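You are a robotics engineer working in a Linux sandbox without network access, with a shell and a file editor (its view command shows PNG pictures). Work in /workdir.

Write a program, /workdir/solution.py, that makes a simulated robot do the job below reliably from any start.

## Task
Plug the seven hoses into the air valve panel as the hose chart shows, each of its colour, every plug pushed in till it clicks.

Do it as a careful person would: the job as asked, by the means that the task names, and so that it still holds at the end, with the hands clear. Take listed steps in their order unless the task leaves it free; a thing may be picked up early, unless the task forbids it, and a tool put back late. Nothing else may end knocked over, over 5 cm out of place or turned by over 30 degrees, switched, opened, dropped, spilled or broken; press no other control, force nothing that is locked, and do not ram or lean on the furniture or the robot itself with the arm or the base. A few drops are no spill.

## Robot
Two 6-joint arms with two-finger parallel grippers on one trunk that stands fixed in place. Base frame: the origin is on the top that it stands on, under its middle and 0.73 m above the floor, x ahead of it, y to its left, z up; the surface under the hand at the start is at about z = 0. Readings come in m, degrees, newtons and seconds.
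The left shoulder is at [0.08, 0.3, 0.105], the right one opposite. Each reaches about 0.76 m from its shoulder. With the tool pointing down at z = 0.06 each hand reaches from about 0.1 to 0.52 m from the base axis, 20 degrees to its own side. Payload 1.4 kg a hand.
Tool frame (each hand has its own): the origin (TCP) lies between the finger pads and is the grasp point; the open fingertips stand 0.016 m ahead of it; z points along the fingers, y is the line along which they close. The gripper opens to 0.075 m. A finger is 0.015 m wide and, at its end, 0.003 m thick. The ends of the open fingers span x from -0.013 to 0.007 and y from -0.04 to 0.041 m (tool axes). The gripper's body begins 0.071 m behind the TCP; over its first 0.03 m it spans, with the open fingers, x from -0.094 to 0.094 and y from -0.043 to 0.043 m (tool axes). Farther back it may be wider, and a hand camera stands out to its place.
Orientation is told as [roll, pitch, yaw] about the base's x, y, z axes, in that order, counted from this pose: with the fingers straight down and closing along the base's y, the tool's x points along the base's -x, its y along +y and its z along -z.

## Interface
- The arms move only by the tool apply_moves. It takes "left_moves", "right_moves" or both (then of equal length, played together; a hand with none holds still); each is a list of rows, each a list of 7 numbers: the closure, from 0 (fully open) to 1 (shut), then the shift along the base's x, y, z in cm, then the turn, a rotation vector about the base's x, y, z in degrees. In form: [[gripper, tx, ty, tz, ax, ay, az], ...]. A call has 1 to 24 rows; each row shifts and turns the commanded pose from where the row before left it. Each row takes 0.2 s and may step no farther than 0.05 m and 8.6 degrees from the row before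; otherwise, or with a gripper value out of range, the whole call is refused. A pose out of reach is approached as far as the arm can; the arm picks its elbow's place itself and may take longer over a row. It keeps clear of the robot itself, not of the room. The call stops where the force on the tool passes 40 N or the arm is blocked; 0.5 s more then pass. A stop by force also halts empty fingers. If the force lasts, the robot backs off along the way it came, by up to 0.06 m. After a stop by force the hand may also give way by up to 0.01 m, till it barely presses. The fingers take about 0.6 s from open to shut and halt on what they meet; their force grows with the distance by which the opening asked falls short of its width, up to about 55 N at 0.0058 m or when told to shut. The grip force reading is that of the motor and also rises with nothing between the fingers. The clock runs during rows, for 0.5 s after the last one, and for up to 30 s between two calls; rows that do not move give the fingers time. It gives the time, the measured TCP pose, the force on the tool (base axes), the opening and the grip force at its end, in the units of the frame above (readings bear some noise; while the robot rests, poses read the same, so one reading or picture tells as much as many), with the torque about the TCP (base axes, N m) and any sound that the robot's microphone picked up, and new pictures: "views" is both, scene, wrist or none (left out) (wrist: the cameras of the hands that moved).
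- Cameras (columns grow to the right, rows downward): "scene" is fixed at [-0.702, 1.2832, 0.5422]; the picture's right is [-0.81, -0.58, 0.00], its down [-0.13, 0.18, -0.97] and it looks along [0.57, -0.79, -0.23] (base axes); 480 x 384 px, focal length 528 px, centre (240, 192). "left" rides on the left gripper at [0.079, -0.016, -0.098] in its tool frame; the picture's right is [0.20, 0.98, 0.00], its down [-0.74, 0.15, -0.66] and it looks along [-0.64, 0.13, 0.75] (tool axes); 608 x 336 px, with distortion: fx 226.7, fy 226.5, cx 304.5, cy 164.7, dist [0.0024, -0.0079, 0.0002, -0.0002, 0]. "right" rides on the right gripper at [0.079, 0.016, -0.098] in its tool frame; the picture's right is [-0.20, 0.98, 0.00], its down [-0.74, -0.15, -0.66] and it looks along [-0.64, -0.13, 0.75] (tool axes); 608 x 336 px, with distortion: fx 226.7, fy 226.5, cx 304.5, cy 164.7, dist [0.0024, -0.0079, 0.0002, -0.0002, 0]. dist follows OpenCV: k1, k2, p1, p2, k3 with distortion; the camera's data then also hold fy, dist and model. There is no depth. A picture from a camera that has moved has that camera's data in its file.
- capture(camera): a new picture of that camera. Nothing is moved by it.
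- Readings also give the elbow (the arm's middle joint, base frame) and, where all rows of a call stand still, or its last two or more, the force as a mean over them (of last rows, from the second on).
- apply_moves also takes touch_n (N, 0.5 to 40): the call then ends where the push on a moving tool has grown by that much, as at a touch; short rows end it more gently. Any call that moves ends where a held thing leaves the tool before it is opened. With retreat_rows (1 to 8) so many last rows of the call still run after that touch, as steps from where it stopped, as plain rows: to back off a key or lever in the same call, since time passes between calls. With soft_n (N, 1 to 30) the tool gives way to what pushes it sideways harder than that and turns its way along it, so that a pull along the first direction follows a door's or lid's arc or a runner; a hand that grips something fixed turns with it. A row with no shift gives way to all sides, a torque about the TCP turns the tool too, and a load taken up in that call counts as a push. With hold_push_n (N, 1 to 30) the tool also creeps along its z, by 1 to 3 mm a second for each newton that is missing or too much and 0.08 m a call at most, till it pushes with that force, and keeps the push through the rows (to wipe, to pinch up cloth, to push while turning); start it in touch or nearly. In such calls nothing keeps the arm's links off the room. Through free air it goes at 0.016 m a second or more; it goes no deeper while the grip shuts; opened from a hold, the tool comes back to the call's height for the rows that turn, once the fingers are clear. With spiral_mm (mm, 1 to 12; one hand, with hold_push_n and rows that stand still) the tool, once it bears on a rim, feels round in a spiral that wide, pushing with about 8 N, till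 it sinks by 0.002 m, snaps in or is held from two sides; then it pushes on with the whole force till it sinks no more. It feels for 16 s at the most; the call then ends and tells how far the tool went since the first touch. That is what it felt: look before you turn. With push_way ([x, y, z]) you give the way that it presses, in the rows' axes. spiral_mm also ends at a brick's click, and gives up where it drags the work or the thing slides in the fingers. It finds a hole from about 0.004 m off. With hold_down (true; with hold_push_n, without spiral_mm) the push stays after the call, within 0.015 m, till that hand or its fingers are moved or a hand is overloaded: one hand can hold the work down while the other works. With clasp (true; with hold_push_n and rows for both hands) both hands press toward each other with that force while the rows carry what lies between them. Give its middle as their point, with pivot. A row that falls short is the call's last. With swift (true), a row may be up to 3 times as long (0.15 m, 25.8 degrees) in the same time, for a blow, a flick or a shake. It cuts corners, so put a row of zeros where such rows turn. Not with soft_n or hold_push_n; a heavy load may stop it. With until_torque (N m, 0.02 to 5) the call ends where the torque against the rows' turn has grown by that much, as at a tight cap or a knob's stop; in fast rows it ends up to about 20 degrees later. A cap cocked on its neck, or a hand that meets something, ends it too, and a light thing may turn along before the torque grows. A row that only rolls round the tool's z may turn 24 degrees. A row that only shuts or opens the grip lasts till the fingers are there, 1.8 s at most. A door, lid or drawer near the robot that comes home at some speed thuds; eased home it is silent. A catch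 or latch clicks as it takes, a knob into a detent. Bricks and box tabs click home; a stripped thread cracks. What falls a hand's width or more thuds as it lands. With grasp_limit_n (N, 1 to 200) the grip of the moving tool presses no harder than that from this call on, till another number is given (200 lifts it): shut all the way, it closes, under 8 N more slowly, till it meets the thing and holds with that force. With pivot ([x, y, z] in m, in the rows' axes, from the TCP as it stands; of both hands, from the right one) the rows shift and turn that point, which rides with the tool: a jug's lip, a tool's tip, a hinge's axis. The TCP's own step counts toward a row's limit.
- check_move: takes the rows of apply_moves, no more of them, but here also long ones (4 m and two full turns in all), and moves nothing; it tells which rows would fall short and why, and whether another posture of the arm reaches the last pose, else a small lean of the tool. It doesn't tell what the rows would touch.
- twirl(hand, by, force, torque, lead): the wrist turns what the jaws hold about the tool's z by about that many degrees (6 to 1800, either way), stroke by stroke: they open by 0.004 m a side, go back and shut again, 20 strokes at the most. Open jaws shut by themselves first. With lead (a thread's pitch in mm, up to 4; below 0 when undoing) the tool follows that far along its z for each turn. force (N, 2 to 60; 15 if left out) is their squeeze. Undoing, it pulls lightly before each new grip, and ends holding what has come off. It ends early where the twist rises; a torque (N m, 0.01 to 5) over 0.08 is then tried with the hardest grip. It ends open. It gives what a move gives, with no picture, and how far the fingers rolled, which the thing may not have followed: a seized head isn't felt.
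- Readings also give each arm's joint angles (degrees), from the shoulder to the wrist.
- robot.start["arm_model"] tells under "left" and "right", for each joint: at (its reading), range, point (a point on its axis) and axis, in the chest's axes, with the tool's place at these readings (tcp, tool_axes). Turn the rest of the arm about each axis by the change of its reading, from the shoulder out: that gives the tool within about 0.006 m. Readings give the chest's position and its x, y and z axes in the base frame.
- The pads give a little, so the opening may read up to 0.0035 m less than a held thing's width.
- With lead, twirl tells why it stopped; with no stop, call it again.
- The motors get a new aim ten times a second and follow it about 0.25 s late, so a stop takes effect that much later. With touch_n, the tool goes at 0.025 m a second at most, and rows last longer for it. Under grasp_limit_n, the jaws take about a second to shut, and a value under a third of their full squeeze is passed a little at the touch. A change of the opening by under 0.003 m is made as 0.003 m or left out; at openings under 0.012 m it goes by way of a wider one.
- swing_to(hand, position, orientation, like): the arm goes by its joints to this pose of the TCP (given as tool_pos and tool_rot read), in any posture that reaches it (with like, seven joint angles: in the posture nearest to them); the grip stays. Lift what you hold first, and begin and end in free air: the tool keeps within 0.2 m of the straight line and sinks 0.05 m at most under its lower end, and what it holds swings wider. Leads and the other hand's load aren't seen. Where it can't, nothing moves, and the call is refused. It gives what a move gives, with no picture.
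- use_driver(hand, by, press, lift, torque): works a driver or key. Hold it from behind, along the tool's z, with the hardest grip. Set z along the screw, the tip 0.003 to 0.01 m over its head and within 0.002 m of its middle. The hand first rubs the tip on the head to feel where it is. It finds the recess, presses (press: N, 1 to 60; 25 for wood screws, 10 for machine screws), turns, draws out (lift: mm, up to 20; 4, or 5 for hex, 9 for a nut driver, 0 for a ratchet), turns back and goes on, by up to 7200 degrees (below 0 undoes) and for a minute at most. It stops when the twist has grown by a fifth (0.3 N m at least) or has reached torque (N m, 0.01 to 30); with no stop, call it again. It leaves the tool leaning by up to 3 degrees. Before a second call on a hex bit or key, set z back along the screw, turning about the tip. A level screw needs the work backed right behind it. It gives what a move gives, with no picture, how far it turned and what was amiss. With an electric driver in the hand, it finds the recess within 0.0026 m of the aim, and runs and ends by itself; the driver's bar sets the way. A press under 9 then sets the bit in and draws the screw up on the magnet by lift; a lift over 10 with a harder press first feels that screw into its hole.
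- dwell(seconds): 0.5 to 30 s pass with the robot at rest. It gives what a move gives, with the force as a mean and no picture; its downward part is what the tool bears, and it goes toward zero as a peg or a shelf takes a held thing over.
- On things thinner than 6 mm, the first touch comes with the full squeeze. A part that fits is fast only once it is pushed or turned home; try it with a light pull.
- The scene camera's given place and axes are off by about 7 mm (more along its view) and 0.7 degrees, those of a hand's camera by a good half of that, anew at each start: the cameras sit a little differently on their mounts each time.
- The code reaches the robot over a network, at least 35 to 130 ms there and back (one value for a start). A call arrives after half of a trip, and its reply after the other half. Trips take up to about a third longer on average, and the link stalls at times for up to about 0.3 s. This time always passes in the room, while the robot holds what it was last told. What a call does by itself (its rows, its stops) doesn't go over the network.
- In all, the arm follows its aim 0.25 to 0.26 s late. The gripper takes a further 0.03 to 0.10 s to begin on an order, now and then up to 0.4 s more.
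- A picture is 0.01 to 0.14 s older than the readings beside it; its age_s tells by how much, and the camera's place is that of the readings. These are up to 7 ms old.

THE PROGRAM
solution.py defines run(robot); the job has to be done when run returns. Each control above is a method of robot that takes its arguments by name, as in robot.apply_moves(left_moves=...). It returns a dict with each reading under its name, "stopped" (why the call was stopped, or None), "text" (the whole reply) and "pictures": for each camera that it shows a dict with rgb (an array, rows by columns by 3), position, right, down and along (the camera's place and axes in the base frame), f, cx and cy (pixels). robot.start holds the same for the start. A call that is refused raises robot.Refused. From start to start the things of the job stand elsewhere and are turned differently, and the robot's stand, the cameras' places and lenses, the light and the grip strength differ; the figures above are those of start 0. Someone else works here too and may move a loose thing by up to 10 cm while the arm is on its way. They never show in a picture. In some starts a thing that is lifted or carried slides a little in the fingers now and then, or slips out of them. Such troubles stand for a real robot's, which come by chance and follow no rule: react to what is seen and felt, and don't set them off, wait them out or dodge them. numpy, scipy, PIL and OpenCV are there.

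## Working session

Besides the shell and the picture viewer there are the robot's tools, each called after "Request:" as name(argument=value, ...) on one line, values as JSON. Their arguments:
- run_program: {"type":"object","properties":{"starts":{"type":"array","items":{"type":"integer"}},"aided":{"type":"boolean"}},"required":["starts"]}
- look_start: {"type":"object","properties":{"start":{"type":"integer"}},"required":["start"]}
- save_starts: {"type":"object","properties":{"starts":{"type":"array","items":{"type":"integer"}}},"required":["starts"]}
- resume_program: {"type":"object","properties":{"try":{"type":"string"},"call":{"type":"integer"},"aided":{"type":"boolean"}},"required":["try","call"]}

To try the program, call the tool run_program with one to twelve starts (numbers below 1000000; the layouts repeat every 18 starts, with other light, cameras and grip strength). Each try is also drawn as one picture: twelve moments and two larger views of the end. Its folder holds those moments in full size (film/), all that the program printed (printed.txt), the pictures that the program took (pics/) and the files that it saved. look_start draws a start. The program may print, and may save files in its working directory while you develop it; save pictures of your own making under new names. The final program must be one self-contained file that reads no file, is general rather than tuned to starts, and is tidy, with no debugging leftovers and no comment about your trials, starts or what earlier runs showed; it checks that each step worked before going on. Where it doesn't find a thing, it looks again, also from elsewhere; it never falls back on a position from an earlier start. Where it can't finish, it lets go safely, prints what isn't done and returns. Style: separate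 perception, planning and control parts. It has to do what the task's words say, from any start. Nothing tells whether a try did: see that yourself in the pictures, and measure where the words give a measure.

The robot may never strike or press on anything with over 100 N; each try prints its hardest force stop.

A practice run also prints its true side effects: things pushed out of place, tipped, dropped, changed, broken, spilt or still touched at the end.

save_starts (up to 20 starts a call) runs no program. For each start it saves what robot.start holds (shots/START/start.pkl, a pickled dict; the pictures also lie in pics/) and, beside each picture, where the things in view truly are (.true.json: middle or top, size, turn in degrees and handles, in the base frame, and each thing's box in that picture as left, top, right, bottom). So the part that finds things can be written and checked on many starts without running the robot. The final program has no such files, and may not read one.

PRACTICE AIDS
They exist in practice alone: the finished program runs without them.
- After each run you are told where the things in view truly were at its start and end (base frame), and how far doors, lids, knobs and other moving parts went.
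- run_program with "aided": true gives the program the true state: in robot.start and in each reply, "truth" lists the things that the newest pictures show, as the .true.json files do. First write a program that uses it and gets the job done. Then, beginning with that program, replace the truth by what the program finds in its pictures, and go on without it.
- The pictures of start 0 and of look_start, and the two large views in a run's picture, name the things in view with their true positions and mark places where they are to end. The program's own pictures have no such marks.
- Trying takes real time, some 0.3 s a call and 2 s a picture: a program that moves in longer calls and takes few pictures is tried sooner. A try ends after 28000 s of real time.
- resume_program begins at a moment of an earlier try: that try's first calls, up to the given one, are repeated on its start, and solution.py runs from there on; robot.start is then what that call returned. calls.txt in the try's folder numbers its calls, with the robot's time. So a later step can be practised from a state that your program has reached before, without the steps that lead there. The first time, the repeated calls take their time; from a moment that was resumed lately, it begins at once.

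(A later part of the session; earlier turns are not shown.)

View /workdir/v/a.png

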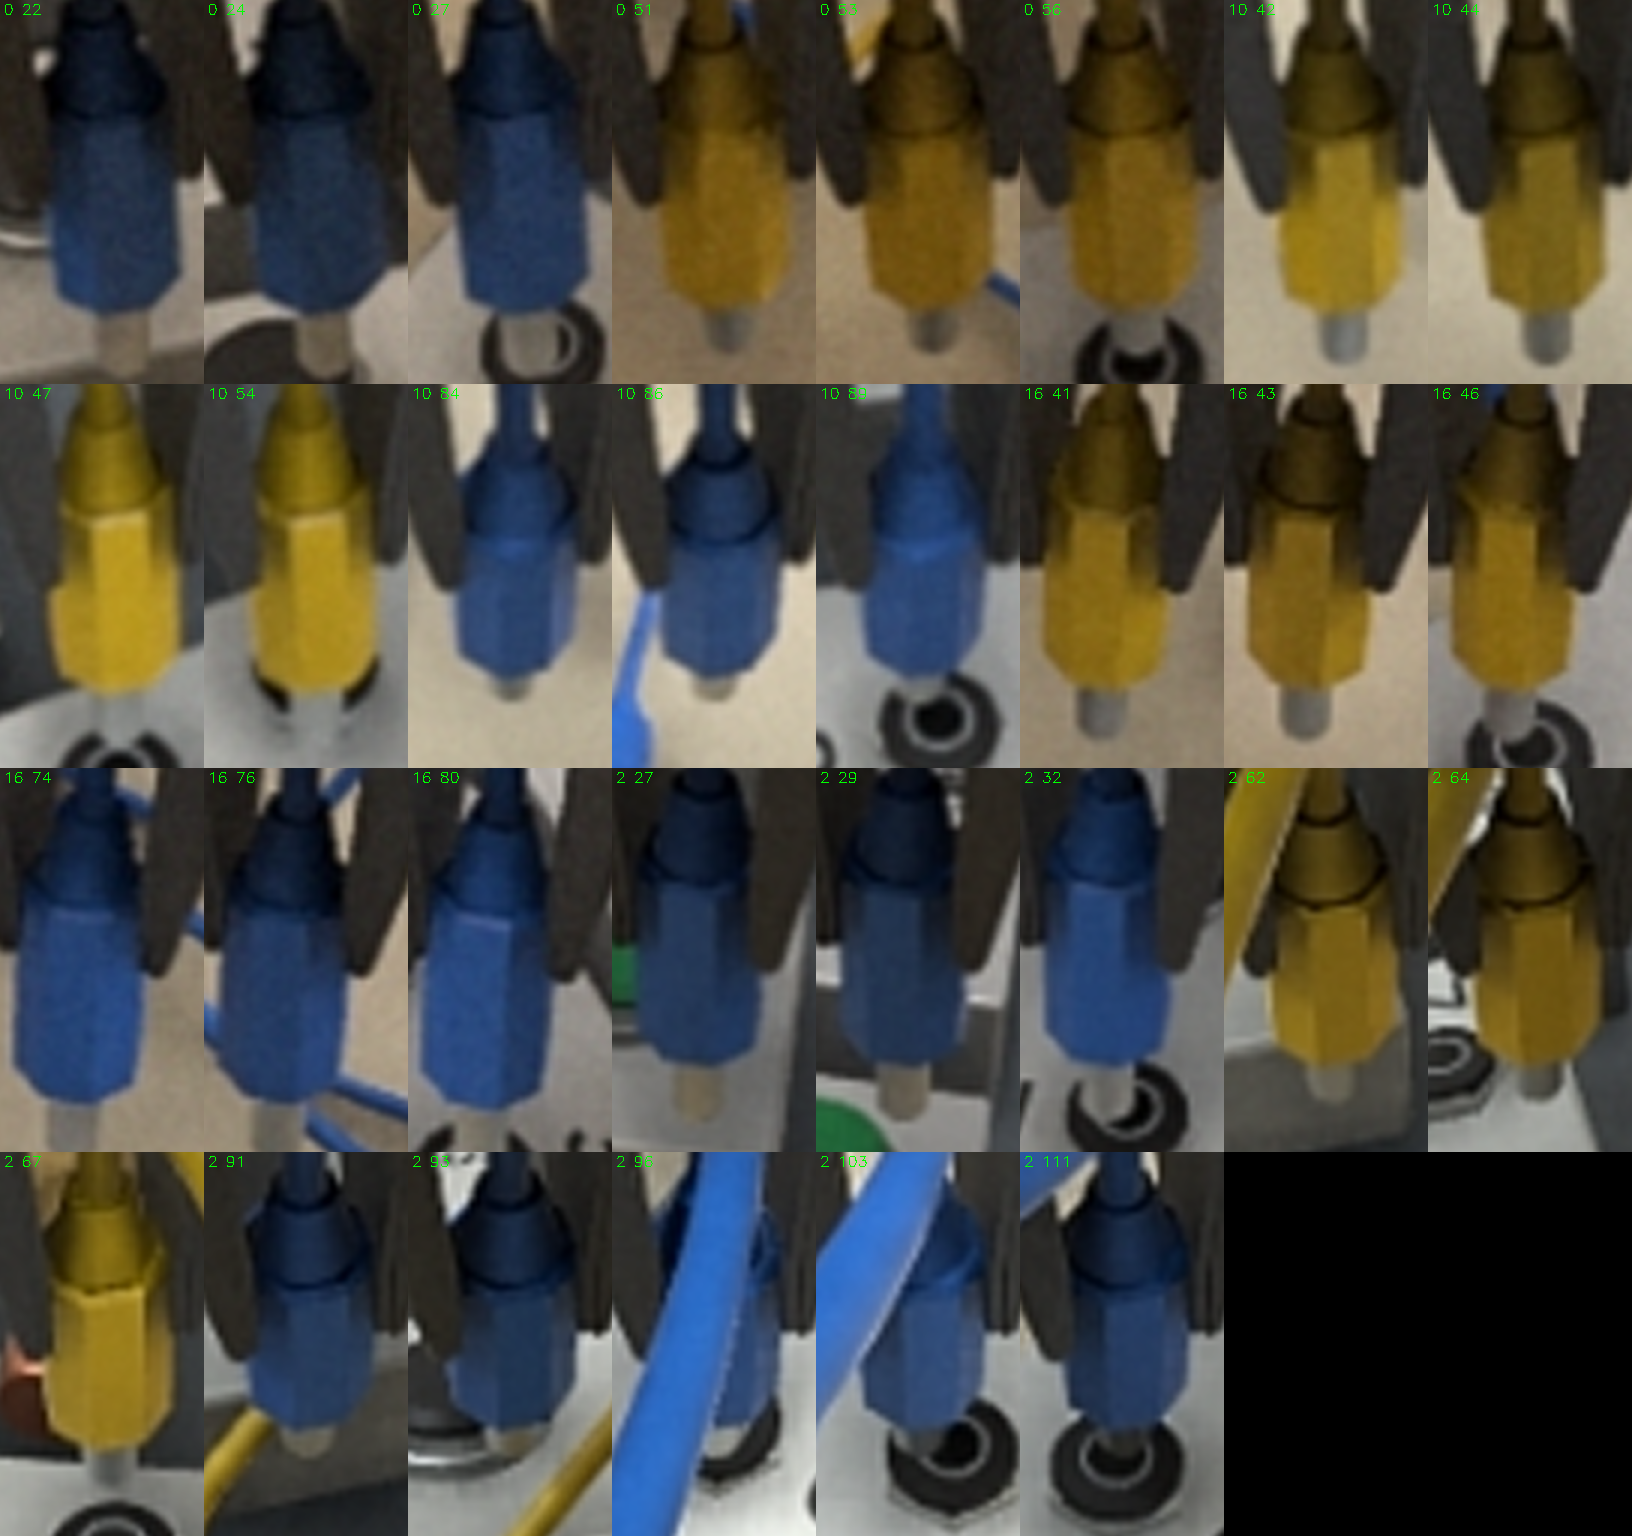

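```bash
cd /workdir; wc -l src/*.py dev/*.py; cat src/a_model.py src/b_geometry.py
```

```text
    80 src/a_model.py
   248 src/b_geometry.py
   327 src/c_track.py
   286 src/d_plug.py
   142 src/e_world.py
   302 src/f_plan.py
    97 src/g_arm.py
   209 src/h_hand.py
   251 src/i_job.py
    48 dev/ba.py
    21 dev/ba2.py
    30 dev/ba3.py
    71 dev/ba4.py
    42 dev/base.py
    22 dev/cam.py
    20 dev/e1.py
    26 dev/e2.py
    26 dev/e3.py
    13 dev/e_lean.py
    41 dev/err1.py
    60 dev/fing.py
    13 dev/fr.py
    38 dev/harness.py
    37 dev/kin.py
    50 dev/lib.py
    14 dev/map.py
    11 dev/t1.py
    20 dev/t10.py
    10 dev/t11.py
    20 dev/t2.py
     9 dev/t3.py
    15 dev/t4.py
    20 dev/t5.py
    16 dev/t6.py
    16 dev/t7.py
    20 dev/t8.py
    27 dev/t9.py
    10 dev/tab.py
   104 dev/trace.py
    42 dev/x1.py
    16 dev/x10.py
    24 dev/x11.py
    11 dev/x12.py
    13 dev/x13.py
    21 dev/x2.py
    16 dev/x3.py
    17 dev/x4.py
    13 dev/x5.py
    33 dev/x6.py
    35 dev/x7.py
    19 dev/x8.py
    22 dev/x9.py
    55 dev/xlib.py
  3149 total
"""Plugs the seven air hoses into the valve panel as the hose chart shows.

Parts: the known shapes, geometry, perception, planning, control and the job.
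Lengths are in metres, joint angles in degrees, other angles in radians.
"""
import copy
import functools
import itertools
import math
from dataclasses import dataclass

import cv2
import numpy as np
from scipy.ndimage import map_coordinates
from scipy.spatial import cKDTree
from scipy.spatial.transform import Rotation

# ======================================================================================
# Known shapes
# ======================================================================================

MM = 0.001
UP = np.array([0.0, 0.0, 1.0])
SIDES = ("left", "right")

# The hose chart: each hose's colour and sockets, from the back of the panel to its front and
# with the outer socket first, so that finished hoses are least in the way.
CHART = (("red", 12, 14), ("red", 13, 11), ("yellow", 5, 10), ("yellow", 7, 8),
         ("blue", 2, 9), ("blue", 1, 4), ("blue", 3, 6))
COLOURS = ("red", "yellow", "blue")
HOSE_LENGTHS = {"red": 0.26, "yellow": 0.32, "blue": 0.22}
PLUG_SPACING = 0.045

# The panel in its own frame: x towards the chart, y to the left, z up from the table.
PLATE_TOP, BLOCK_TOP, COLLAR_MID, COLLAR_TOP = 0.0074, 0.0338, 0.0385, 0.0397
COLLAR_RING, COLLAR_ROUND = 0.00662, 0.00107
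SOCKETS = {n: np.array(xy) * MM for n, xy in {
    1: (-82, 42), 2: (-82, 0), 3: (-82, -42), 4: (-35, 135), 5: (10, 135), 6: (-35, -135),
    7: (10, -135), 8: (-2, 66), 9: (-20, 0), 10: (-2, -66), 11: (24, 22), 12: (24, -22),
    13: (95, 125), 14: (95, -5)}.items()}
BUTTONS = np.array([(-79, 132), (-79, -132)]) * MM
PLATE = np.array([-118.0, 131.6, -174.8, 174.8]) * MM
BLOCKS = np.array([(-104.9, 27.8, 100.2, 162.2), (-104.9, 27.8, -162.2, -100.2),
                   (-42.9, 45.8, -89.6, 89.6), (-104.9, -52.3, -67.6, 67.6),
                   (71.7, 117.4, 95.3, 144.5), (71.7, 117.4, -24.5, 24.5)]) * MM
# Cylinder, piston rod and brass valve as boxes (x0, x1, y0, y1, z0, z1).
FITTINGS = np.array([(81, 108, 24, 96, 0, 33), (91, 98, -78, -24, 0, 24),
                     (80, 109, -130, -72, 0, 36), (44, 140, -130, -105, 0, 34)]) * MM
# Outer walls of the blocks that can stand a plug upright: two ends and the inward direction.
WALLS = np.array([(-104.9, -60, -104.9, 60, 0), (-104.9, 108, -104.9, 154, 0), (-104.9, -154, -104.9, -108, 0),
                  (-97, 162.2, 20, 162.2, -90), (-97, -162.2, 20, -162.2, 90),
                  (80, 144.5, 109, 144.5, -90)]) * [MM, MM, MM, MM, math.pi / 180]

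# The chart's stand, measured from the green dot on it: the dot's height, the foot's distance
# in front of it, the left and right ends, the top, and how far the face leans back.
DOT_HEIGHT, CHART_FOOT, CHART_LEFT, CHART_RIGHT, CHART_TOP, CHART_LEAN = 0.054, 0.032, 0.05, 0.372, 0.27, 0.52

# The plug along its axis, from the middle of the hexagonal body towards the stem.
BODY_HALF, BODY_FLAT, STEM_END, STEM_RADIUS = 0.0122, 0.00635, 0.0262, 0.003
BODY_RINGS = ((0.0057, BODY_HALF), (BODY_FLAT, 0.0116), (BODY_FLAT, -0.0116), (0.0057, -BODY_HALF))
CONE_END, CONE_RADII, HOSE_RADIUS = -0.020, (0.005, 0.0033), 0.002

# Outline of the two fingers as the left camera sees them (tool frame, fingers shut).
# The right gripper is the mirror image.
FINGER_OUTLINES = (
    np.array([(-46.9, -1.2, -42.3), (-11.2, -0.1, 13.7), (6.8, 0.3, 16.2), (7.0, -2.6, 14.2),
              (7.2, -7.2, -12.1), (9.1, -23.7, -55.3), (9.2, -23.7, -63.0),
              (-10.4, -23.3, -63.4)]) * MM,
    np.array([(-44.6, 0.6, -37.3), (-5.5, 0.3, 14.7), (7.2, 0.3, 14.8), (7.2, 3.0, 14.5),
              (7.2, 7.8, -11.9), (7.9, 22.7, -49.5), (8.2, 22.5, -71.7)]) * MM)
FULL_OPENING, PICK_OPENING, FINGERTIP = 0.075, 0.03, 0.0155
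# Where the pads hold a plug (tool frame), and the places on its axis for a hold by its end or middle.
PAD, END_HOLD, MIDDLE_HOLD = np.array([0.0, 0.0, 0.0105]), -0.011, -0.005
# A finger in steps from its tip (x0, thickness, z0, z1), and the rest of the left hand as boxes.
FINGER_STEPS = np.array([(-8, 4, 9, 15.5), (-16, 6, -1, 9), (-25, 8, -13, -1), (-35, 14, -27, -13),
                         (-47, 20, -42, -27), (-60, 24, -66, -42)]) * MM
HAND_BOXES = np.array([(-94, 10, -45, 45, -170, -66), (62, 95, -34, 2, -118, -84),
                       (10, 62, -22, -2, -130, -105)]) * MM
# The robot's own posts on the table: x, y, radius and height.
POSTS = np.array([(0.0, 0.0, 0.055, 0.6), (0.06, 0.3, 0.05, 0.4), (0.06, -0.3, 0.05, 0.4)])


# ======================================================================================
# Geometry
# ======================================================================================

def unit(v):
    return v / np.maximum(np.linalg.norm(v, axis=-1, keepdims=True), 1e-12)


def turn(rotvec):
    return cv2.Rodrigues(np.asarray(rotvec, float))[0]


def turn_between(R_from, R_to):
    return Rotation.from_matrix(R_to @ R_from.T).as_rotvec()


def heading(angle):
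    return np.array([math.cos(angle), math.sin(angle), 0.0])


def skew(v):
    return np.array([[0, -v[2], v[1]], [v[2], 0, -v[0]], [-v[1], v[0], 0]])


@dataclass
class Pose:
    p: np.ndarray
    R: np.ndarray

    def __matmul__(self, other):
        return Pose(self.p + self.R @ other.p, self.R @ other.R)

    def inverse(self):
        return Pose(-self.R.T @ self.p, self.R.T)

    def apply(self, points):
        return np.asarray(points) @ self.R.T + self.p

    def local(self, points):
        return (np.asarray(points) - self.p) @ self.R

    def shifted(self, shift):
        return Pose(self.p + shift, self.R)

    def moved(self, twist):
        return Pose(self.p + twist[:3], turn(twist[3:]) @ self.R)

    def twist_to(self, other):
        return np.r_[other.p - self.p, turn_between(self.R, other.R)]


def box_distance(points, boxes):
    """Signed distance from each point to each box (x0, x1, y0, y1, z0, z1)."""
    gap = np.maximum(boxes[:, 0::2] - points[:, None], points[:, None] - boxes[:, 1::2])
    return np.linalg.norm(np.maximum(gap, 0), axis=2) + np.minimum(gap.max(2), 0)


def first_hit(boxes, eye, rays):
    """How many ray lengths from the eye each ray first meets one of the boxes."""
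    rays = np.where(np.abs(rays) < 1e-9, 1e-9, rays)[:, None]
    near, far = (boxes[:, 0::2] - eye) / rays, (boxes[:, 1::2] - eye) / rays
    enter, leave = np.minimum(near, far).max(2), np.maximum(near, far).min(2)
    return np.where((enter < leave) & (leave > 0), enter, np.inf).min(1)


def grid(*axes):
    return np.stack(np.meshgrid(*axes, indexing="ij"), -1).reshape(-1, len(axes))


def leaning(direction, lean):
    """Tool axes with the body side towards a heading and the fingers leaning that way."""
    return turn(UP * direction) @ turn([0, -lean, 0]) @ np.diag([-1.0, 1.0, -1.0])


def hose_curve(start, start_way, end, end_way, length):
    """Points on a smooth curve of this length that leaves each end in the given direction."""
    t = np.linspace(0, 1, 25)[:, None]
    chord = (1 - t) ** 2 * (1 + 2 * t) * start + t ** 2 * (3 - 2 * t) * end
    bulge = 3 * t * (1 - t) * ((1 - t) * start_way + t * end_way)
    curves = chord + np.linspace(0.01, length, 30)[:, None, None] * bulge
    return curves[np.abs(np.linalg.norm(np.diff(curves, axis=1), axis=2).sum(1) - length).argmin()]


def panel_boxes(filled=(), shrink=0.0):
    """Everything solid on the plate, with the plugs in the filled sockets, in the panel's frame."""
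    blocks = np.c_[BLOCKS, np.zeros(len(BLOCKS)), np.full(len(BLOCKS), BLOCK_TOP)]
    posts = [(x, y, 0.014, BLOCK_TOP + 0.009) for x, y in BUTTONS] + [(*SOCKETS[n], 0.008, 0.07) for n in filled]
    posts = [(x - half, x + half, y - half, y + half, 0, top) for x, y, half, top in posts]
    return np.vstack([blocks, FITTINGS, posts]) + shrink * np.array([1, -1, 1, -1, 0, -1])


class Kinematics:
    """Closed-form model of one arm: base yaw, three pitch joints, wrist yaw and roll."""

    UPPER, FORE, BEND, WRIST, HAND, ASIDE, SHOULDER = 0.264, 0.2522, 0.2402, 0.074, 0.1662, 0.044, 0.02

    def __init__(self, side, model, chest):
        self.sign = 1 if side == "left" else -1
        self.base = np.array(chest) + [model["point"][0][0], model["point"][0][1], model["point"][1][2]]
        self.low, self.high = np.delete(np.array(model["range"]), 2, axis=0).T

    def chain(self, q):
        """The tool's pose, and a point on each joint's axis with that axis."""
        a = np.radians(q)
        out = heading(-self.sign * a[0])
        across = np.array([-out[1], out[0], 0.0])

        def pitched(angle):
            return math.sin(angle) * out + math.cos(angle) * UP

        shoulder = self.base + self.SHOULDER * out
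        elbow = shoulder + self.UPPER * pitched(a[1])
        wrist = elbow + self.FORE * pitched(a[1] + a[2] - self.BEND)
        pitch, yaw, roll = a[1] + a[2] + a[3], self.sign * (a[4] - math.pi / 2), -self.sign * a[5]
        hub = wrist + self.WRIST * pitched(pitch)
        x0 = pitched(pitch + math.pi / 2)
        z = math.cos(yaw) * pitched(pitch) + math.sin(yaw) * across
        y0 = math.cos(yaw) * across - math.sin(yaw) * pitched(pitch)
        x = math.cos(roll) * x0 + math.sin(roll) * y0
        y = math.cos(roll) * y0 - math.sin(roll) * x0
        tool = Pose(hub + self.HAND * z + self.ASIDE * x, np.array([x, y, z]).T)
        axes = np.array([-self.sign * UP, across, across, across, -self.sign * x0, -self.sign * z])
        return tool, np.array([self.base, shoulder, elbow, wrist, hub, hub]), axes

    def forward(self, q):
        return self.chain(q)[0]

    def inverse(self, tool):
        x, z = tool.R[:, 0], tool.R[:, 2]
        hub = tool.p - self.HAND * z - self.ASIDE * x - self.base
        swing = math.atan2(hub[1], hub[0])
        out = heading(swing)
        across = np.array([-out[1], out[0], 0.0])
        pitch = math.atan2(z @ out, z[2]) % (2 * math.pi)
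        yaw = math.asin(max(-1.0, min(1.0, z @ across)))
        r = math.hypot(hub[0], hub[1]) - self.SHOULDER - self.WRIST * math.sin(pitch)
        h = hub[2] - self.WRIST * math.cos(pitch)
        cos_elbow = (r * r + h * h - self.UPPER ** 2 - self.FORE ** 2) / (2 * self.UPPER * self.FORE)
        if abs(cos_elbow) >= 1:
            return None
        bend = math.acos(cos_elbow)
        lift = math.atan2(r, h) - math.atan2(self.FORE * math.sin(bend), self.UPPER + self.FORE * cos_elbow)
        x0 = math.cos(pitch) * out - math.sin(pitch) * UP
        y0 = math.cos(yaw) * across - math.sin(yaw) * (math.sin(pitch) * out + math.cos(pitch) * UP)
        roll = math.atan2(x @ y0, x @ x0)
        elbow = bend + self.BEND
        return np.degrees([-self.sign * swing, lift, elbow, pitch - lift - elbow,
                           self.sign * yaw + math.pi / 2, -self.sign * roll])

    def margin(self, q):
        """Degrees to the nearest joint limit or to the stretched elbow."""
        return float(min((q - self.low).min(), (self.high - q).min(), q[2] - 26))

    def gravity_torques(self, q):
        tool, at, axes = self.chain(q)
        masses = ((1, 1.3, (at[1] + at[2]) / 2), (2, 1.0, (at[2] + at[3]) / 2),
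                  (3, 0.45, (at[3] + at[4]) / 2), (4, 1.0, at[4] + 0.05 * tool.R[:, 2]))
        torques = np.zeros(6)
        for link, mass, centre in masses:
            lever = centre - at[:link + 1]
            torques[:link + 1] += 9.81 * mass * (lever[:, 0] * axes[:link + 1, 1]
                                                 - lever[:, 1] * axes[:link + 1, 0])
        return torques


class View:
    """One picture with the lens and the pose (right, down, along) of its camera."""

    def __init__(self, picture):
        self.rgb = np.ascontiguousarray(picture["rgb"][..., :3])
        self.grey = cv2.GaussianBlur(self.rgb.astype(np.float32).mean(2), (0, 0), 0.5)
        u, _, vt = np.linalg.svd(np.column_stack([picture["right"], picture["down"], picture["along"]]))
        self.pose = Pose(np.array(picture["position"], float), u @ vt)
        self.focal = np.array([picture["f"], picture.get("fy", picture["f"])])
        self.centre = np.array([picture["cx"], picture["cy"]])
        self.dist = np.array(picture.get("dist", np.zeros(5)), float)
        self.size = np.array(self.grey.shape[::-1])
        self.horizon = np.full(self.grey.shape, np.inf)
        red, green, blue = cv2.GaussianBlur(self.rgb.astype(np.float32), (0, 0), 0.5).transpose(2, 0, 1)
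        tints = np.array([red - 1.2 * green, green - 1.2 * blue, blue - np.maximum(red, 0.6 * green)])
        # From 0 to 1, how surely a pixel has each of the hoses' colours.
        self.colours = np.clip(tints / (np.array([red, green, blue]) + 12) / 0.42, 0, 1)

    def at(self, pose):
        other = copy.copy(self)
        other.pose = pose
        return other

    def cut_off(self, horizon):
        """This view with nothing shown beyond the given distance at each pixel."""
        other = copy.copy(self)
        other.horizon = np.minimum(self.horizon, horizon)
        return other

    def behind(self, frame, boxes):
        """This view without what the boxes, given in that frame, hide."""
        width, height = self.size // 2
        rays = self.rays(grid(np.arange(height), np.arange(width))[:, ::-1] * 2 + 0.5) @ frame.R
        distance = first_hit(boxes, frame.local(self.pose.p), rays).reshape(height, width)
        return self.cut_off(np.kron(distance, np.ones((2, 2))) + 0.003)

    def of(self, colour):
        """This view without what hoses of the other colours hide."""
        others = np.delete(self.colours, COLOURS.index(colour), axis=0).max(0)
        return self.cut_off(np.where(others > 0.6, 0, np.inf))

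    def _distortion(self, x, y):
        k1, k2, p1, p2, k3 = self.dist
        r2 = np.minimum(x * x + y * y, 4.0)
        gain = r2 * (k1 + r2 * (k2 + r2 * k3))
        return (x * gain + 2 * p1 * x * y + p2 * (r2 + 2 * x * x),
                y * gain + 2 * p2 * x * y + p1 * (r2 + 2 * y * y))

    def project(self, points):
        local = self.pose.local(points)
        depth = np.maximum(local[..., 2], 1e-3)
        x, y = np.clip(local[..., 0] / depth, -20, 20), np.clip(local[..., 1] / depth, -20, 20)
        dx, dy = self._distortion(x, y)
        return np.stack([x + dx, y + dy], -1) * self.focal + self.centre

    def rays(self, pixels):
        seen = (np.asarray(pixels, float) - self.centre) / self.focal
        x, y = seen[..., 0], seen[..., 1]
        for _ in range(4):
            dx, dy = self._distortion(x, y)
            x, y = seen[..., 0] - dx, seen[..., 1] - dy
        return unit(np.stack([x, y, np.ones_like(x)], -1) @ self.pose.R.T)

    def on_level(self, pixels, z):
        rays = self.rays(pixels)
        return self.pose.p + rays * ((z - self.pose.p[2]) / np.minimum(rays[..., 2], -1e-3))[..., None]

    def depth(self, points):
        return self.pose.local(points)[..., 2]

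    def shows(self, points, border=3):
        """Which points lie in the picture and are not known to be hidden."""
        pixels = self.project(points)
        inside = ((pixels >= border) & (pixels <= self.size - 1 - border)).all(-1)
        index = np.clip(np.rint(pixels), 0, self.size - 1).astype(int)
        near = np.linalg.norm(points - self.pose.p, axis=-1) < self.horizon[index[..., 1], index[..., 0]]
        return inside & near & (self.depth(points) > 0.02)

    def sample(self, image, points):
        pixels = self.project(points)
        return map_coordinates(image, [pixels[..., 1], pixels[..., 0]], order=1, mode="nearest")
```

```bash
cd /workdir; cat src/c_track.py
```

```text
# ======================================================================================
# Perception: edges, the gripper and the panel
# ======================================================================================

def edge_normals(view, points, tangents, outward):
    """Picture positions of edge points and the unit normals that point outward there."""
    pixels = view.project(points)
    along = view.project(points + 1e-4 * tangents) - pixels
    normals = unit(np.stack([-along[:, 1], along[:, 0]], 1))
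    side = ((view.project(points + 1e-4 * outward) - pixels) * normals).sum(1)
    return pixels, normals * np.where(side < 0, -1, 1)[:, None]


def find_edges(image, pixels, normals, reach):
    """Offset and strength of the steepest rise of the image along each normal."""
    steps = np.arange(-reach - 1, reach + 1.01, 0.5)
    along = np.stack([-normals[:, 1], normals[:, 0]], 1)
    line = pixels[:, None] + steps[:, None] * normals[:, None]
    profile = sum(map_coordinates(image, (line + k * along[:, None]).T[::-1], order=1, mode="nearest").T
                  for k in (-0.7, 0.0, 0.7)) / 3
    slope = profile[:, 2:] - profile[:, :-2]
    best = (slope[:, 1:-1] * (1 - 0.4 * (steps[2:-2] / reach) ** 2)).argmax(1) + 1
    before, peak, after = (slope[np.arange(len(slope)), best + k] for k in (-1, 0, 1))
    fraction = np.clip(0.5 * (before - after) / np.minimum(before - 2 * peak + after, -1e-6), -1, 1)
    return steps[best + 1] + 0.5 * fraction, peak * (np.abs(fraction) < 1)


def best_shift(image, pixels, normals, reach, cap):
    """The shift of the whole outline that lays it on the most rising edges."""
    smooth = cv2.GaussianBlur(image, (0, 0), 1.2)
    gy, gx = np.gradient(smooth)
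    shifts = grid(*[np.arange(-reach, reach + 1, 1 if reach < 10 else 2)] * 2)
    spots = np.clip(np.rint(pixels).astype(int) + shifts[:, None], 0, np.array(image.shape[::-1]) - 1)
    x, y = spots[..., 0], spots[..., 1]
    rise = gx[y, x] * normals[:, 0] + gy[y, x] * normals[:, 1]
    return shifts[np.clip(rise, -cap, cap).sum(1).argmax()]


def robust_step(residual, x, prior_information, scale, noise):
    """A few Gauss-Newton steps on pixel residuals; also returns what the picture alone tells."""
    steps = np.eye(len(x)) * 1e-6
    errors = residual(x)
    jacobian = np.stack([(residual(x + step) - errors) / 1e-6 for step in steps], 1)
    change = np.zeros(len(x))
    for _ in range(6):
        weights = 1 / (1 + ((errors + jacobian @ change) / scale) ** 2) ** 2 / noise ** 2
        information = jacobian.T @ (weights[:, None] * jacobian)
        change = -np.linalg.solve(information + prior_information,
                                  jacobian.T @ (weights * errors) + prior_information @ x)
    return x + change, information, errors + jacobian @ change


def fit_camera(view, image, outline, covariance, reaches, least_rise, shift_reach):
    """Moves the camera so that a known outline falls on the picture's edges.

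    outline(view) gives points, tangents and the directions in which the image gets brighter.
    Returns the twist, its information, and which outline points found their edge.
    """
    prior, twist = np.linalg.inv(covariance), np.zeros(6)
    information, matched = np.zeros((6, 6)), np.zeros(0, bool)
    for reach in (None,) * (shift_reach > 3) + tuple(reaches):
        current = view.at(view.pose.moved(twist))
        points, tangents, outward = outline(current)
        if len(points) < 12:
            return twist, np.zeros((6, 6)), np.zeros(len(points), bool)
        pixels, normals = edge_normals(current, points, tangents, outward)
        if reach is None:
            found = np.ones(len(points), bool)
            targets = pixels + best_shift(image, pixels, normals, shift_reach, least_rise)
        else:
            offsets, rise = find_edges(image, pixels, normals, reach)
            found, targets = rise > least_rise, pixels + offsets[:, None] * normals

        def residual(t):
            return ((view.at(view.pose.moved(t)).project(points) - targets) * normals).sum(1)[found]

        scale = 50.0 if reach is None else 0.35 * reach + 0.1
        twist, information, errors = robust_step(residual, twist, prior, scale, 20.0 if reach is None else 0.7)
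        matched = found.copy()
        matched[found] = np.abs(errors) < 0.7
    return twist, information, matched


def finger_outline(side, opening):
    """Edge points of both fingers in the tool frame."""
    mirror = np.array([1, 1 if side == "left" else -1, 1])
    points, tangents, outward = [], [], []
    for sign, corners in zip((-1, 1), FINGER_OUTLINES):
        corners = corners + [0, sign * opening / 2, 0]
        inner = corners.mean(0)
        for k, (a, b) in enumerate(zip(corners, corners[1:])):
            count = {1: 3, 2: 1}.get(k, 10)
            for t in np.arange(1, count + 1) / (count + 1):
                points.append(a + t * (b - a))
                tangents.append(unit(b - a))
                outward.append(points[-1] - inner)
    return np.array(points) * mirror, np.array(tangents) * mirror, np.array(outward) * mirror


def gripper_horizon(view, side, opening):
    """Zero at the pixels that the gripper covers; the view's pose is given in the tool frame."""
    mirror = np.array([1, 1 if side == "left" else -1, 1])
    roots = (np.array([(-10, -24, -100), (-60, 0, -70)]), np.array([(8, 23, -100), (8, -36, -80), (-3, -36, -66),
                                                                    (-60, 0, -66)]))
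    shapes = [np.vstack([corners, root * MM]) + [0, sign * opening / 2, 0]
              for sign, corners, root in zip((-1, 1), FINGER_OUTLINES, roots)]
    shapes.append(np.array([(-25, -46, -66), (-25, 46, -66), (8, 46, -100), (8, -46, -100)]) * MM)
    mask = np.zeros(view.grey.shape, np.uint8)
    for shape in shapes:
        cv2.fillPoly(mask, [np.rint(view.project(shape * mirror)).astype(np.int32)], 1)
    return np.where(cv2.dilate(mask, np.ones((3, 3), np.uint8)) > 0, 0, np.inf)


def panel_outline(eye, filled=()):
    """Edge points of the panel that an eye at this place in the panel's frame can see."""
    points, tangents, outward = [], [], []
    for rectangle in (*BLOCKS, PLATE):
        is_plate = rectangle is PLATE
        for k, level in enumerate(rectangle):
            axis, sign = k // 2, 2 * (k % 2) - 1
            if is_plate and (k == 0 or (eye[axis] - level) * sign > 0):
                continue
            start, end = rectangle[2 - 2 * axis:4 - 2 * axis]
            for t in np.arange(start + 0.005, end - 0.004, 0.009):
                point = np.array([level, level, PLATE_TOP if is_plate else BLOCK_TOP])
                point[1 - axis] = t
                points.append(point)
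                tangents.append(np.eye(3)[1 - axis])
                outward.append(np.eye(3)[axis] * (sign if is_plate else -sign))
    radial = np.array([heading(a) for a in np.arange(12) * math.pi / 6])
    around = np.cross(UP, radial)
    for number, place in SOCKETS.items():
        if number not in filled:
            ring = np.r_[place, COLLAR_MID] + COLLAR_RING * radial
            normals = unit(np.cross(around, ring - eye))
            normals *= np.sign((normals * radial).sum(1))[:, None]
            points += list(ring + COLLAR_ROUND * normals)
            tangents += list(around)
            outward += list(normals)
    points = np.array(points)
    seen = first_hit(panel_boxes(filled, 0.0008), eye, points - eye) >= 1
    return points[seen], np.array(tangents)[seen], np.array(outward)[seen]


def track_panel(view, covariance, filled=()):
    """Corrects a view, given in the panel's frame, by the panel's edges."""
    covered = (view.colours.max(0) > 0.5) | (view.horizon == 0)
    view = view.cut_off(np.where(cv2.dilate(covered.astype(np.uint8), np.ones((5, 5), np.uint8)), 0, np.inf))

    def outline(current):
        points, tangents, outward = panel_outline(current.pose.p, filled)
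        keep = current.shows(points)
        return points[keep], tangents[keep], outward[keep]

    distance = max(np.linalg.norm(view.pose.p), 0.12)
    spread = math.sqrt(np.trace(covariance[:3, :3]) / distance ** 2 + np.trace(covariance[3:, 3:]))
    shift_reach = int(min(2 * spread * view.focal[0], 36))
    reaches = (8, 6, 4, 3, 2, 2) if shift_reach > 12 else (4, 3, 2, 2)
    return fit_camera(view, view.grey, outline, covariance, reaches, 7.0, shift_reach)


def search_panel(view):
    """The panel's likeliest x, y and yaw in one view, with a score, by its light blocks on the dark plate."""
    cell, corner, shape, half = 0.004, np.array([-0.1, -0.75]), (230, 375), 56
    level = grid(corner[0] + cell * np.arange(shape[0]), corner[1] + cell * np.arange(shape[1]), [BLOCK_TOP])
    light = view.sample(np.log(view.grey + 10), level).reshape(shape)
    shown = view.shows(level).reshape(shape).astype(np.float32)
    mean = cv2.GaussianBlur(light * shown, (0, 0), 8) / (cv2.GaussianBlur(shown, (0, 0), 8) + 1e-3)
    light = np.clip(light - mean, -0.2, 0.2) * shown
    offsets = grid(*[cell * np.arange(-half, half + 1)] * 2, [0.0])
    holes = cKDTree(np.vstack([*SOCKETS.values(), BUTTONS]))
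    best = (0.0, None)
    for yaw in np.radians(np.arange(-32, 33, 4)):
        local = offsets @ turn(UP * yaw)
        inside = box_distance(local, np.c_[np.vstack([PLATE, BLOCKS]), [[-1, 1]] * (len(BLOCKS) + 1)]) < 0
        bright = inside[:, 1:].any(1) & (holes.query(local[:, :2])[0] > 0.008)
        pattern = (bright - bright[inside[:, 0]].mean()) * inside[:, 0]
        scores = cv2.matchTemplate(light, pattern.reshape(2 * half + 1, -1).astype(np.float32), cv2.TM_CCORR)
        if scores.max() > best[0]:
            place = corner + cell * (np.array(np.unravel_index(scores.argmax(), scores.shape)) + half)
            best = (float(scores.max()), np.r_[place, yaw])
    return best


def find_chart_dots(view, panel):
    """Where green spots of the right size lie behind the panel, in its frame."""
    red, green, blue = view.rgb.astype(float).transpose(2, 0, 1)
    mask = (green > 1.35 * red + 5) & (green > 1.15 * blue) & (view.horizon > 0)
    _, _, stats, centres = cv2.connectedComponentsWithStats(mask.astype(np.uint8))
    places = view.on_level(centres[1:], DOT_HEIGHT)
    areas = stats[1:, cv2.CC_STAT_AREA] * (view.depth(places) / view.focal[0]) ** 2
    return [dot for dot, area in zip(panel.local(places), areas)
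            if 1.5e-4 < area < 9e-4 and PLATE[1] < dot[0] < 0.4 and abs(dot[1]) < 0.5]


class Calibration:
    """Kalman filter for where the panel, the tools and the hand cameras truly are.

    Its state: the panel's x, y and yaw, and for each arm the joints' offsets, their sag under
    gravity, the camera's place on its mount, a shift of the whole arm, and a rest that fades as
    the arm moves on.
    """

    SPREADS = np.r_[[0.03] * 6, [0.002] * 6, [0.003] * 3, [0.006] * 3, [0.003] * 3, [0.0004] * 3, [0.0025] * 6]
    OFFSET, SAG, MOUNT = slice(0, 6), slice(6, 12), slice(12, 18)
    SHIFT, DRIFT, SLACK = slice(18, 21), slice(21, 24), slice(24, 30)

    def __init__(self, kinematics, mounts):
        self.kinematics, self.mounts = kinematics, mounts
        self.state = np.zeros(3 + 2 * len(self.SPREADS))
        self.covariance = np.diag(np.r_[np.zeros(3), self.SPREADS, self.SPREADS] ** 2)
        self.last_q = {}
        for side, arm in kinematics.items():
            # In the middle of its reach an arm reads its position well, whatever its joints' offsets.
            middle = Pose(arm.base * [1, 1, 0] + [0.33, 0, 0.11], np.diag([-1.0, 1.0, -1.0]))
            _, at, axes = arm.chain(arm.inverse(middle))
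            mix = np.eye(len(self.state))
            mix[self._span(side), self._span(side)][self.SHIFT, self.OFFSET] = -np.cross(axes, middle.p - at).T
            self.covariance = mix @ self.covariance @ mix.T

    def _span(self, side):
        first = 3 + SIDES.index(side) * len(self.SPREADS)
        return slice(first, first + len(self.SPREADS))

    @property
    def panel(self):
        return Pose(np.r_[self.state[:2], 0.0], turn(UP * self.state[2]))

    def mount(self, side):
        return self.mounts[side].moved(self.state[self._span(side)][self.MOUNT])

    def _joint_error(self, side, q):
        x = self.state[self._span(side)]
        return np.degrees(x[self.OFFSET] + x[self.SLACK] + x[self.SAG] * self.kinematics[side].gravity_torques(q))

    def _shift(self, side):
        x = self.state[self._span(side)]
        return x[self.SHIFT] + x[self.DRIFT]

    def tool(self, side, q):
        """The tool's true pose at these joint readings."""
        return self.kinematics[side].forward(q + self._joint_error(side, q)).shifted(self._shift(side))

    def joints(self, side, tool):
        """The joint readings at which the tool truly has this pose, or None."""
        q = self.kinematics[side].inverse(tool.shifted(-self._shift(side)))
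        return None if q is None else q - self._joint_error(side, q - self._joint_error(side, q))

    def margin(self, side, tool):
        """Degrees that the joints keep from their limits at this pose; quick and rough."""
        q = self.kinematics[side].inverse(tool.shifted(-self._shift(side)))
        offsets = np.degrees(self.state[self._span(side)][self.OFFSET])
        return -90.0 if q is None else self.kinematics[side].margin(q - offsets)

    def camera(self, side, q):
        return self.tool(side, q) @ self.mount(side)

    def arm_moved(self, side, q):
        travel = np.abs(q - self.last_q.get(side, q)).max()
        self.last_q[side] = q
        rest = np.arange(self.DRIFT.start, self.SLACK.stop)
        index, keep = self._span(side).start + rest, math.exp(-travel / 30)
        self.state[index] *= keep
        self.covariance[index] *= keep
        self.covariance[:, index] *= keep
        self.covariance[index, index] += (1 - keep ** 2) * self.SPREADS[rest] ** 2

    def place_panel(self, place):
        """Starts the panel's estimate anew."""
        self.state[:3] = place
        self.covariance[:3], self.covariance[:, :3] = 0, 0
        self.covariance[:3, :3] = np.diag([0.025, 0.025, 0.05]) ** 2

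    def _update(self, jacobian, twist, information, floor):
        """Takes in a fitted twist; the fit had this filter's own spread as its prior."""
        spread = jacobian @ self.covariance @ jacobian.T
        evidence = (information + np.linalg.inv(spread)) @ twist
        soften = np.linalg.inv(np.eye(6) + information @ np.diag(np.repeat(floor, 3) ** 2))
        information, evidence = soften @ information, soften @ evidence
        gain = self.covariance @ jacobian.T @ np.linalg.inv(np.eye(6) + information @ spread)
        self.state += gain @ evidence
        self.covariance -= gain @ information @ jacobian @ self.covariance
        self.covariance = (self.covariance + self.covariance.T) / 2

    def see_fingers(self, side, view, opening):
        """Learns the camera's place on its mount from the open fingers."""
        jacobian = np.zeros((6, len(self.state)))
        jacobian[:, self._span(side)][:, self.MOUNT] = np.eye(6)
        spread = jacobian @ self.covariance @ jacobian.T
        outline, mount = finger_outline(side, opening), self.mount(side)
        image = 250 * np.log(view.grey + 150)
        starts = [np.zeros(6)] + [s * np.sqrt(np.diag(spread)) * (np.arange(6) == k)
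                                  for k in range(3) for s in (-1.5, 1.5)]
        fits = []
        for start in starts:
            twist, _, matched = fit_camera(view.at(mount.moved(start)), image, lambda _: outline, spread,
                                           (12, 8, 5, 3, 2), 6.0, 0)
            fits.append((matched.mean(), start + twist))
            if matched.mean() > 0.85:
                break
        share, twist = max(fits, key=lambda fit: fit[0])
        if share < 0.6:
            return False
        _, information, _ = fit_camera(view.at(mount.moved(twist)), image, lambda _: outline, spread, (2,), 6.0, 0)
        self._update(jacobian, twist, information, (1e-4, 1e-3))
        return True

    def see_panel(self, side, q, view, filled):
        """Learns from the panel's edges in a hand camera's picture; returns how many matched."""
        panel, tool, camera = self.panel, self.tool(side, q), self.camera(side, q)
        _, at, axes = self.kinematics[side].chain(q)
        by_joint = np.vstack([np.cross(axes, camera.p - at).T, axes.T])
        jacobian = np.zeros((6, len(self.state)))
        jacobian[:2, :2] = -np.eye(2)
        jacobian[:, 2] = -np.r_[np.cross(UP, camera.p - panel.p), UP]
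        jacobian[:, self._span(side)] = np.hstack([
            by_joint, by_joint * self.kinematics[side].gravity_torques(q), np.kron(np.eye(2), tool.R),
            np.eye(6)[:, :3], np.eye(6)[:, :3], by_joint])
        jacobian = np.kron(np.eye(2), panel.R.T) @ jacobian
        spread = jacobian @ self.covariance @ jacobian.T
        twist, information, matched = track_panel(view.at(panel.inverse() @ camera), spread, filled)
        if matched.sum() < 45 or matched.mean() < 0.45:
            return 0
        self._update(jacobian, twist, information, (1e-4, 4e-4))
        return int(matched.sum())
```

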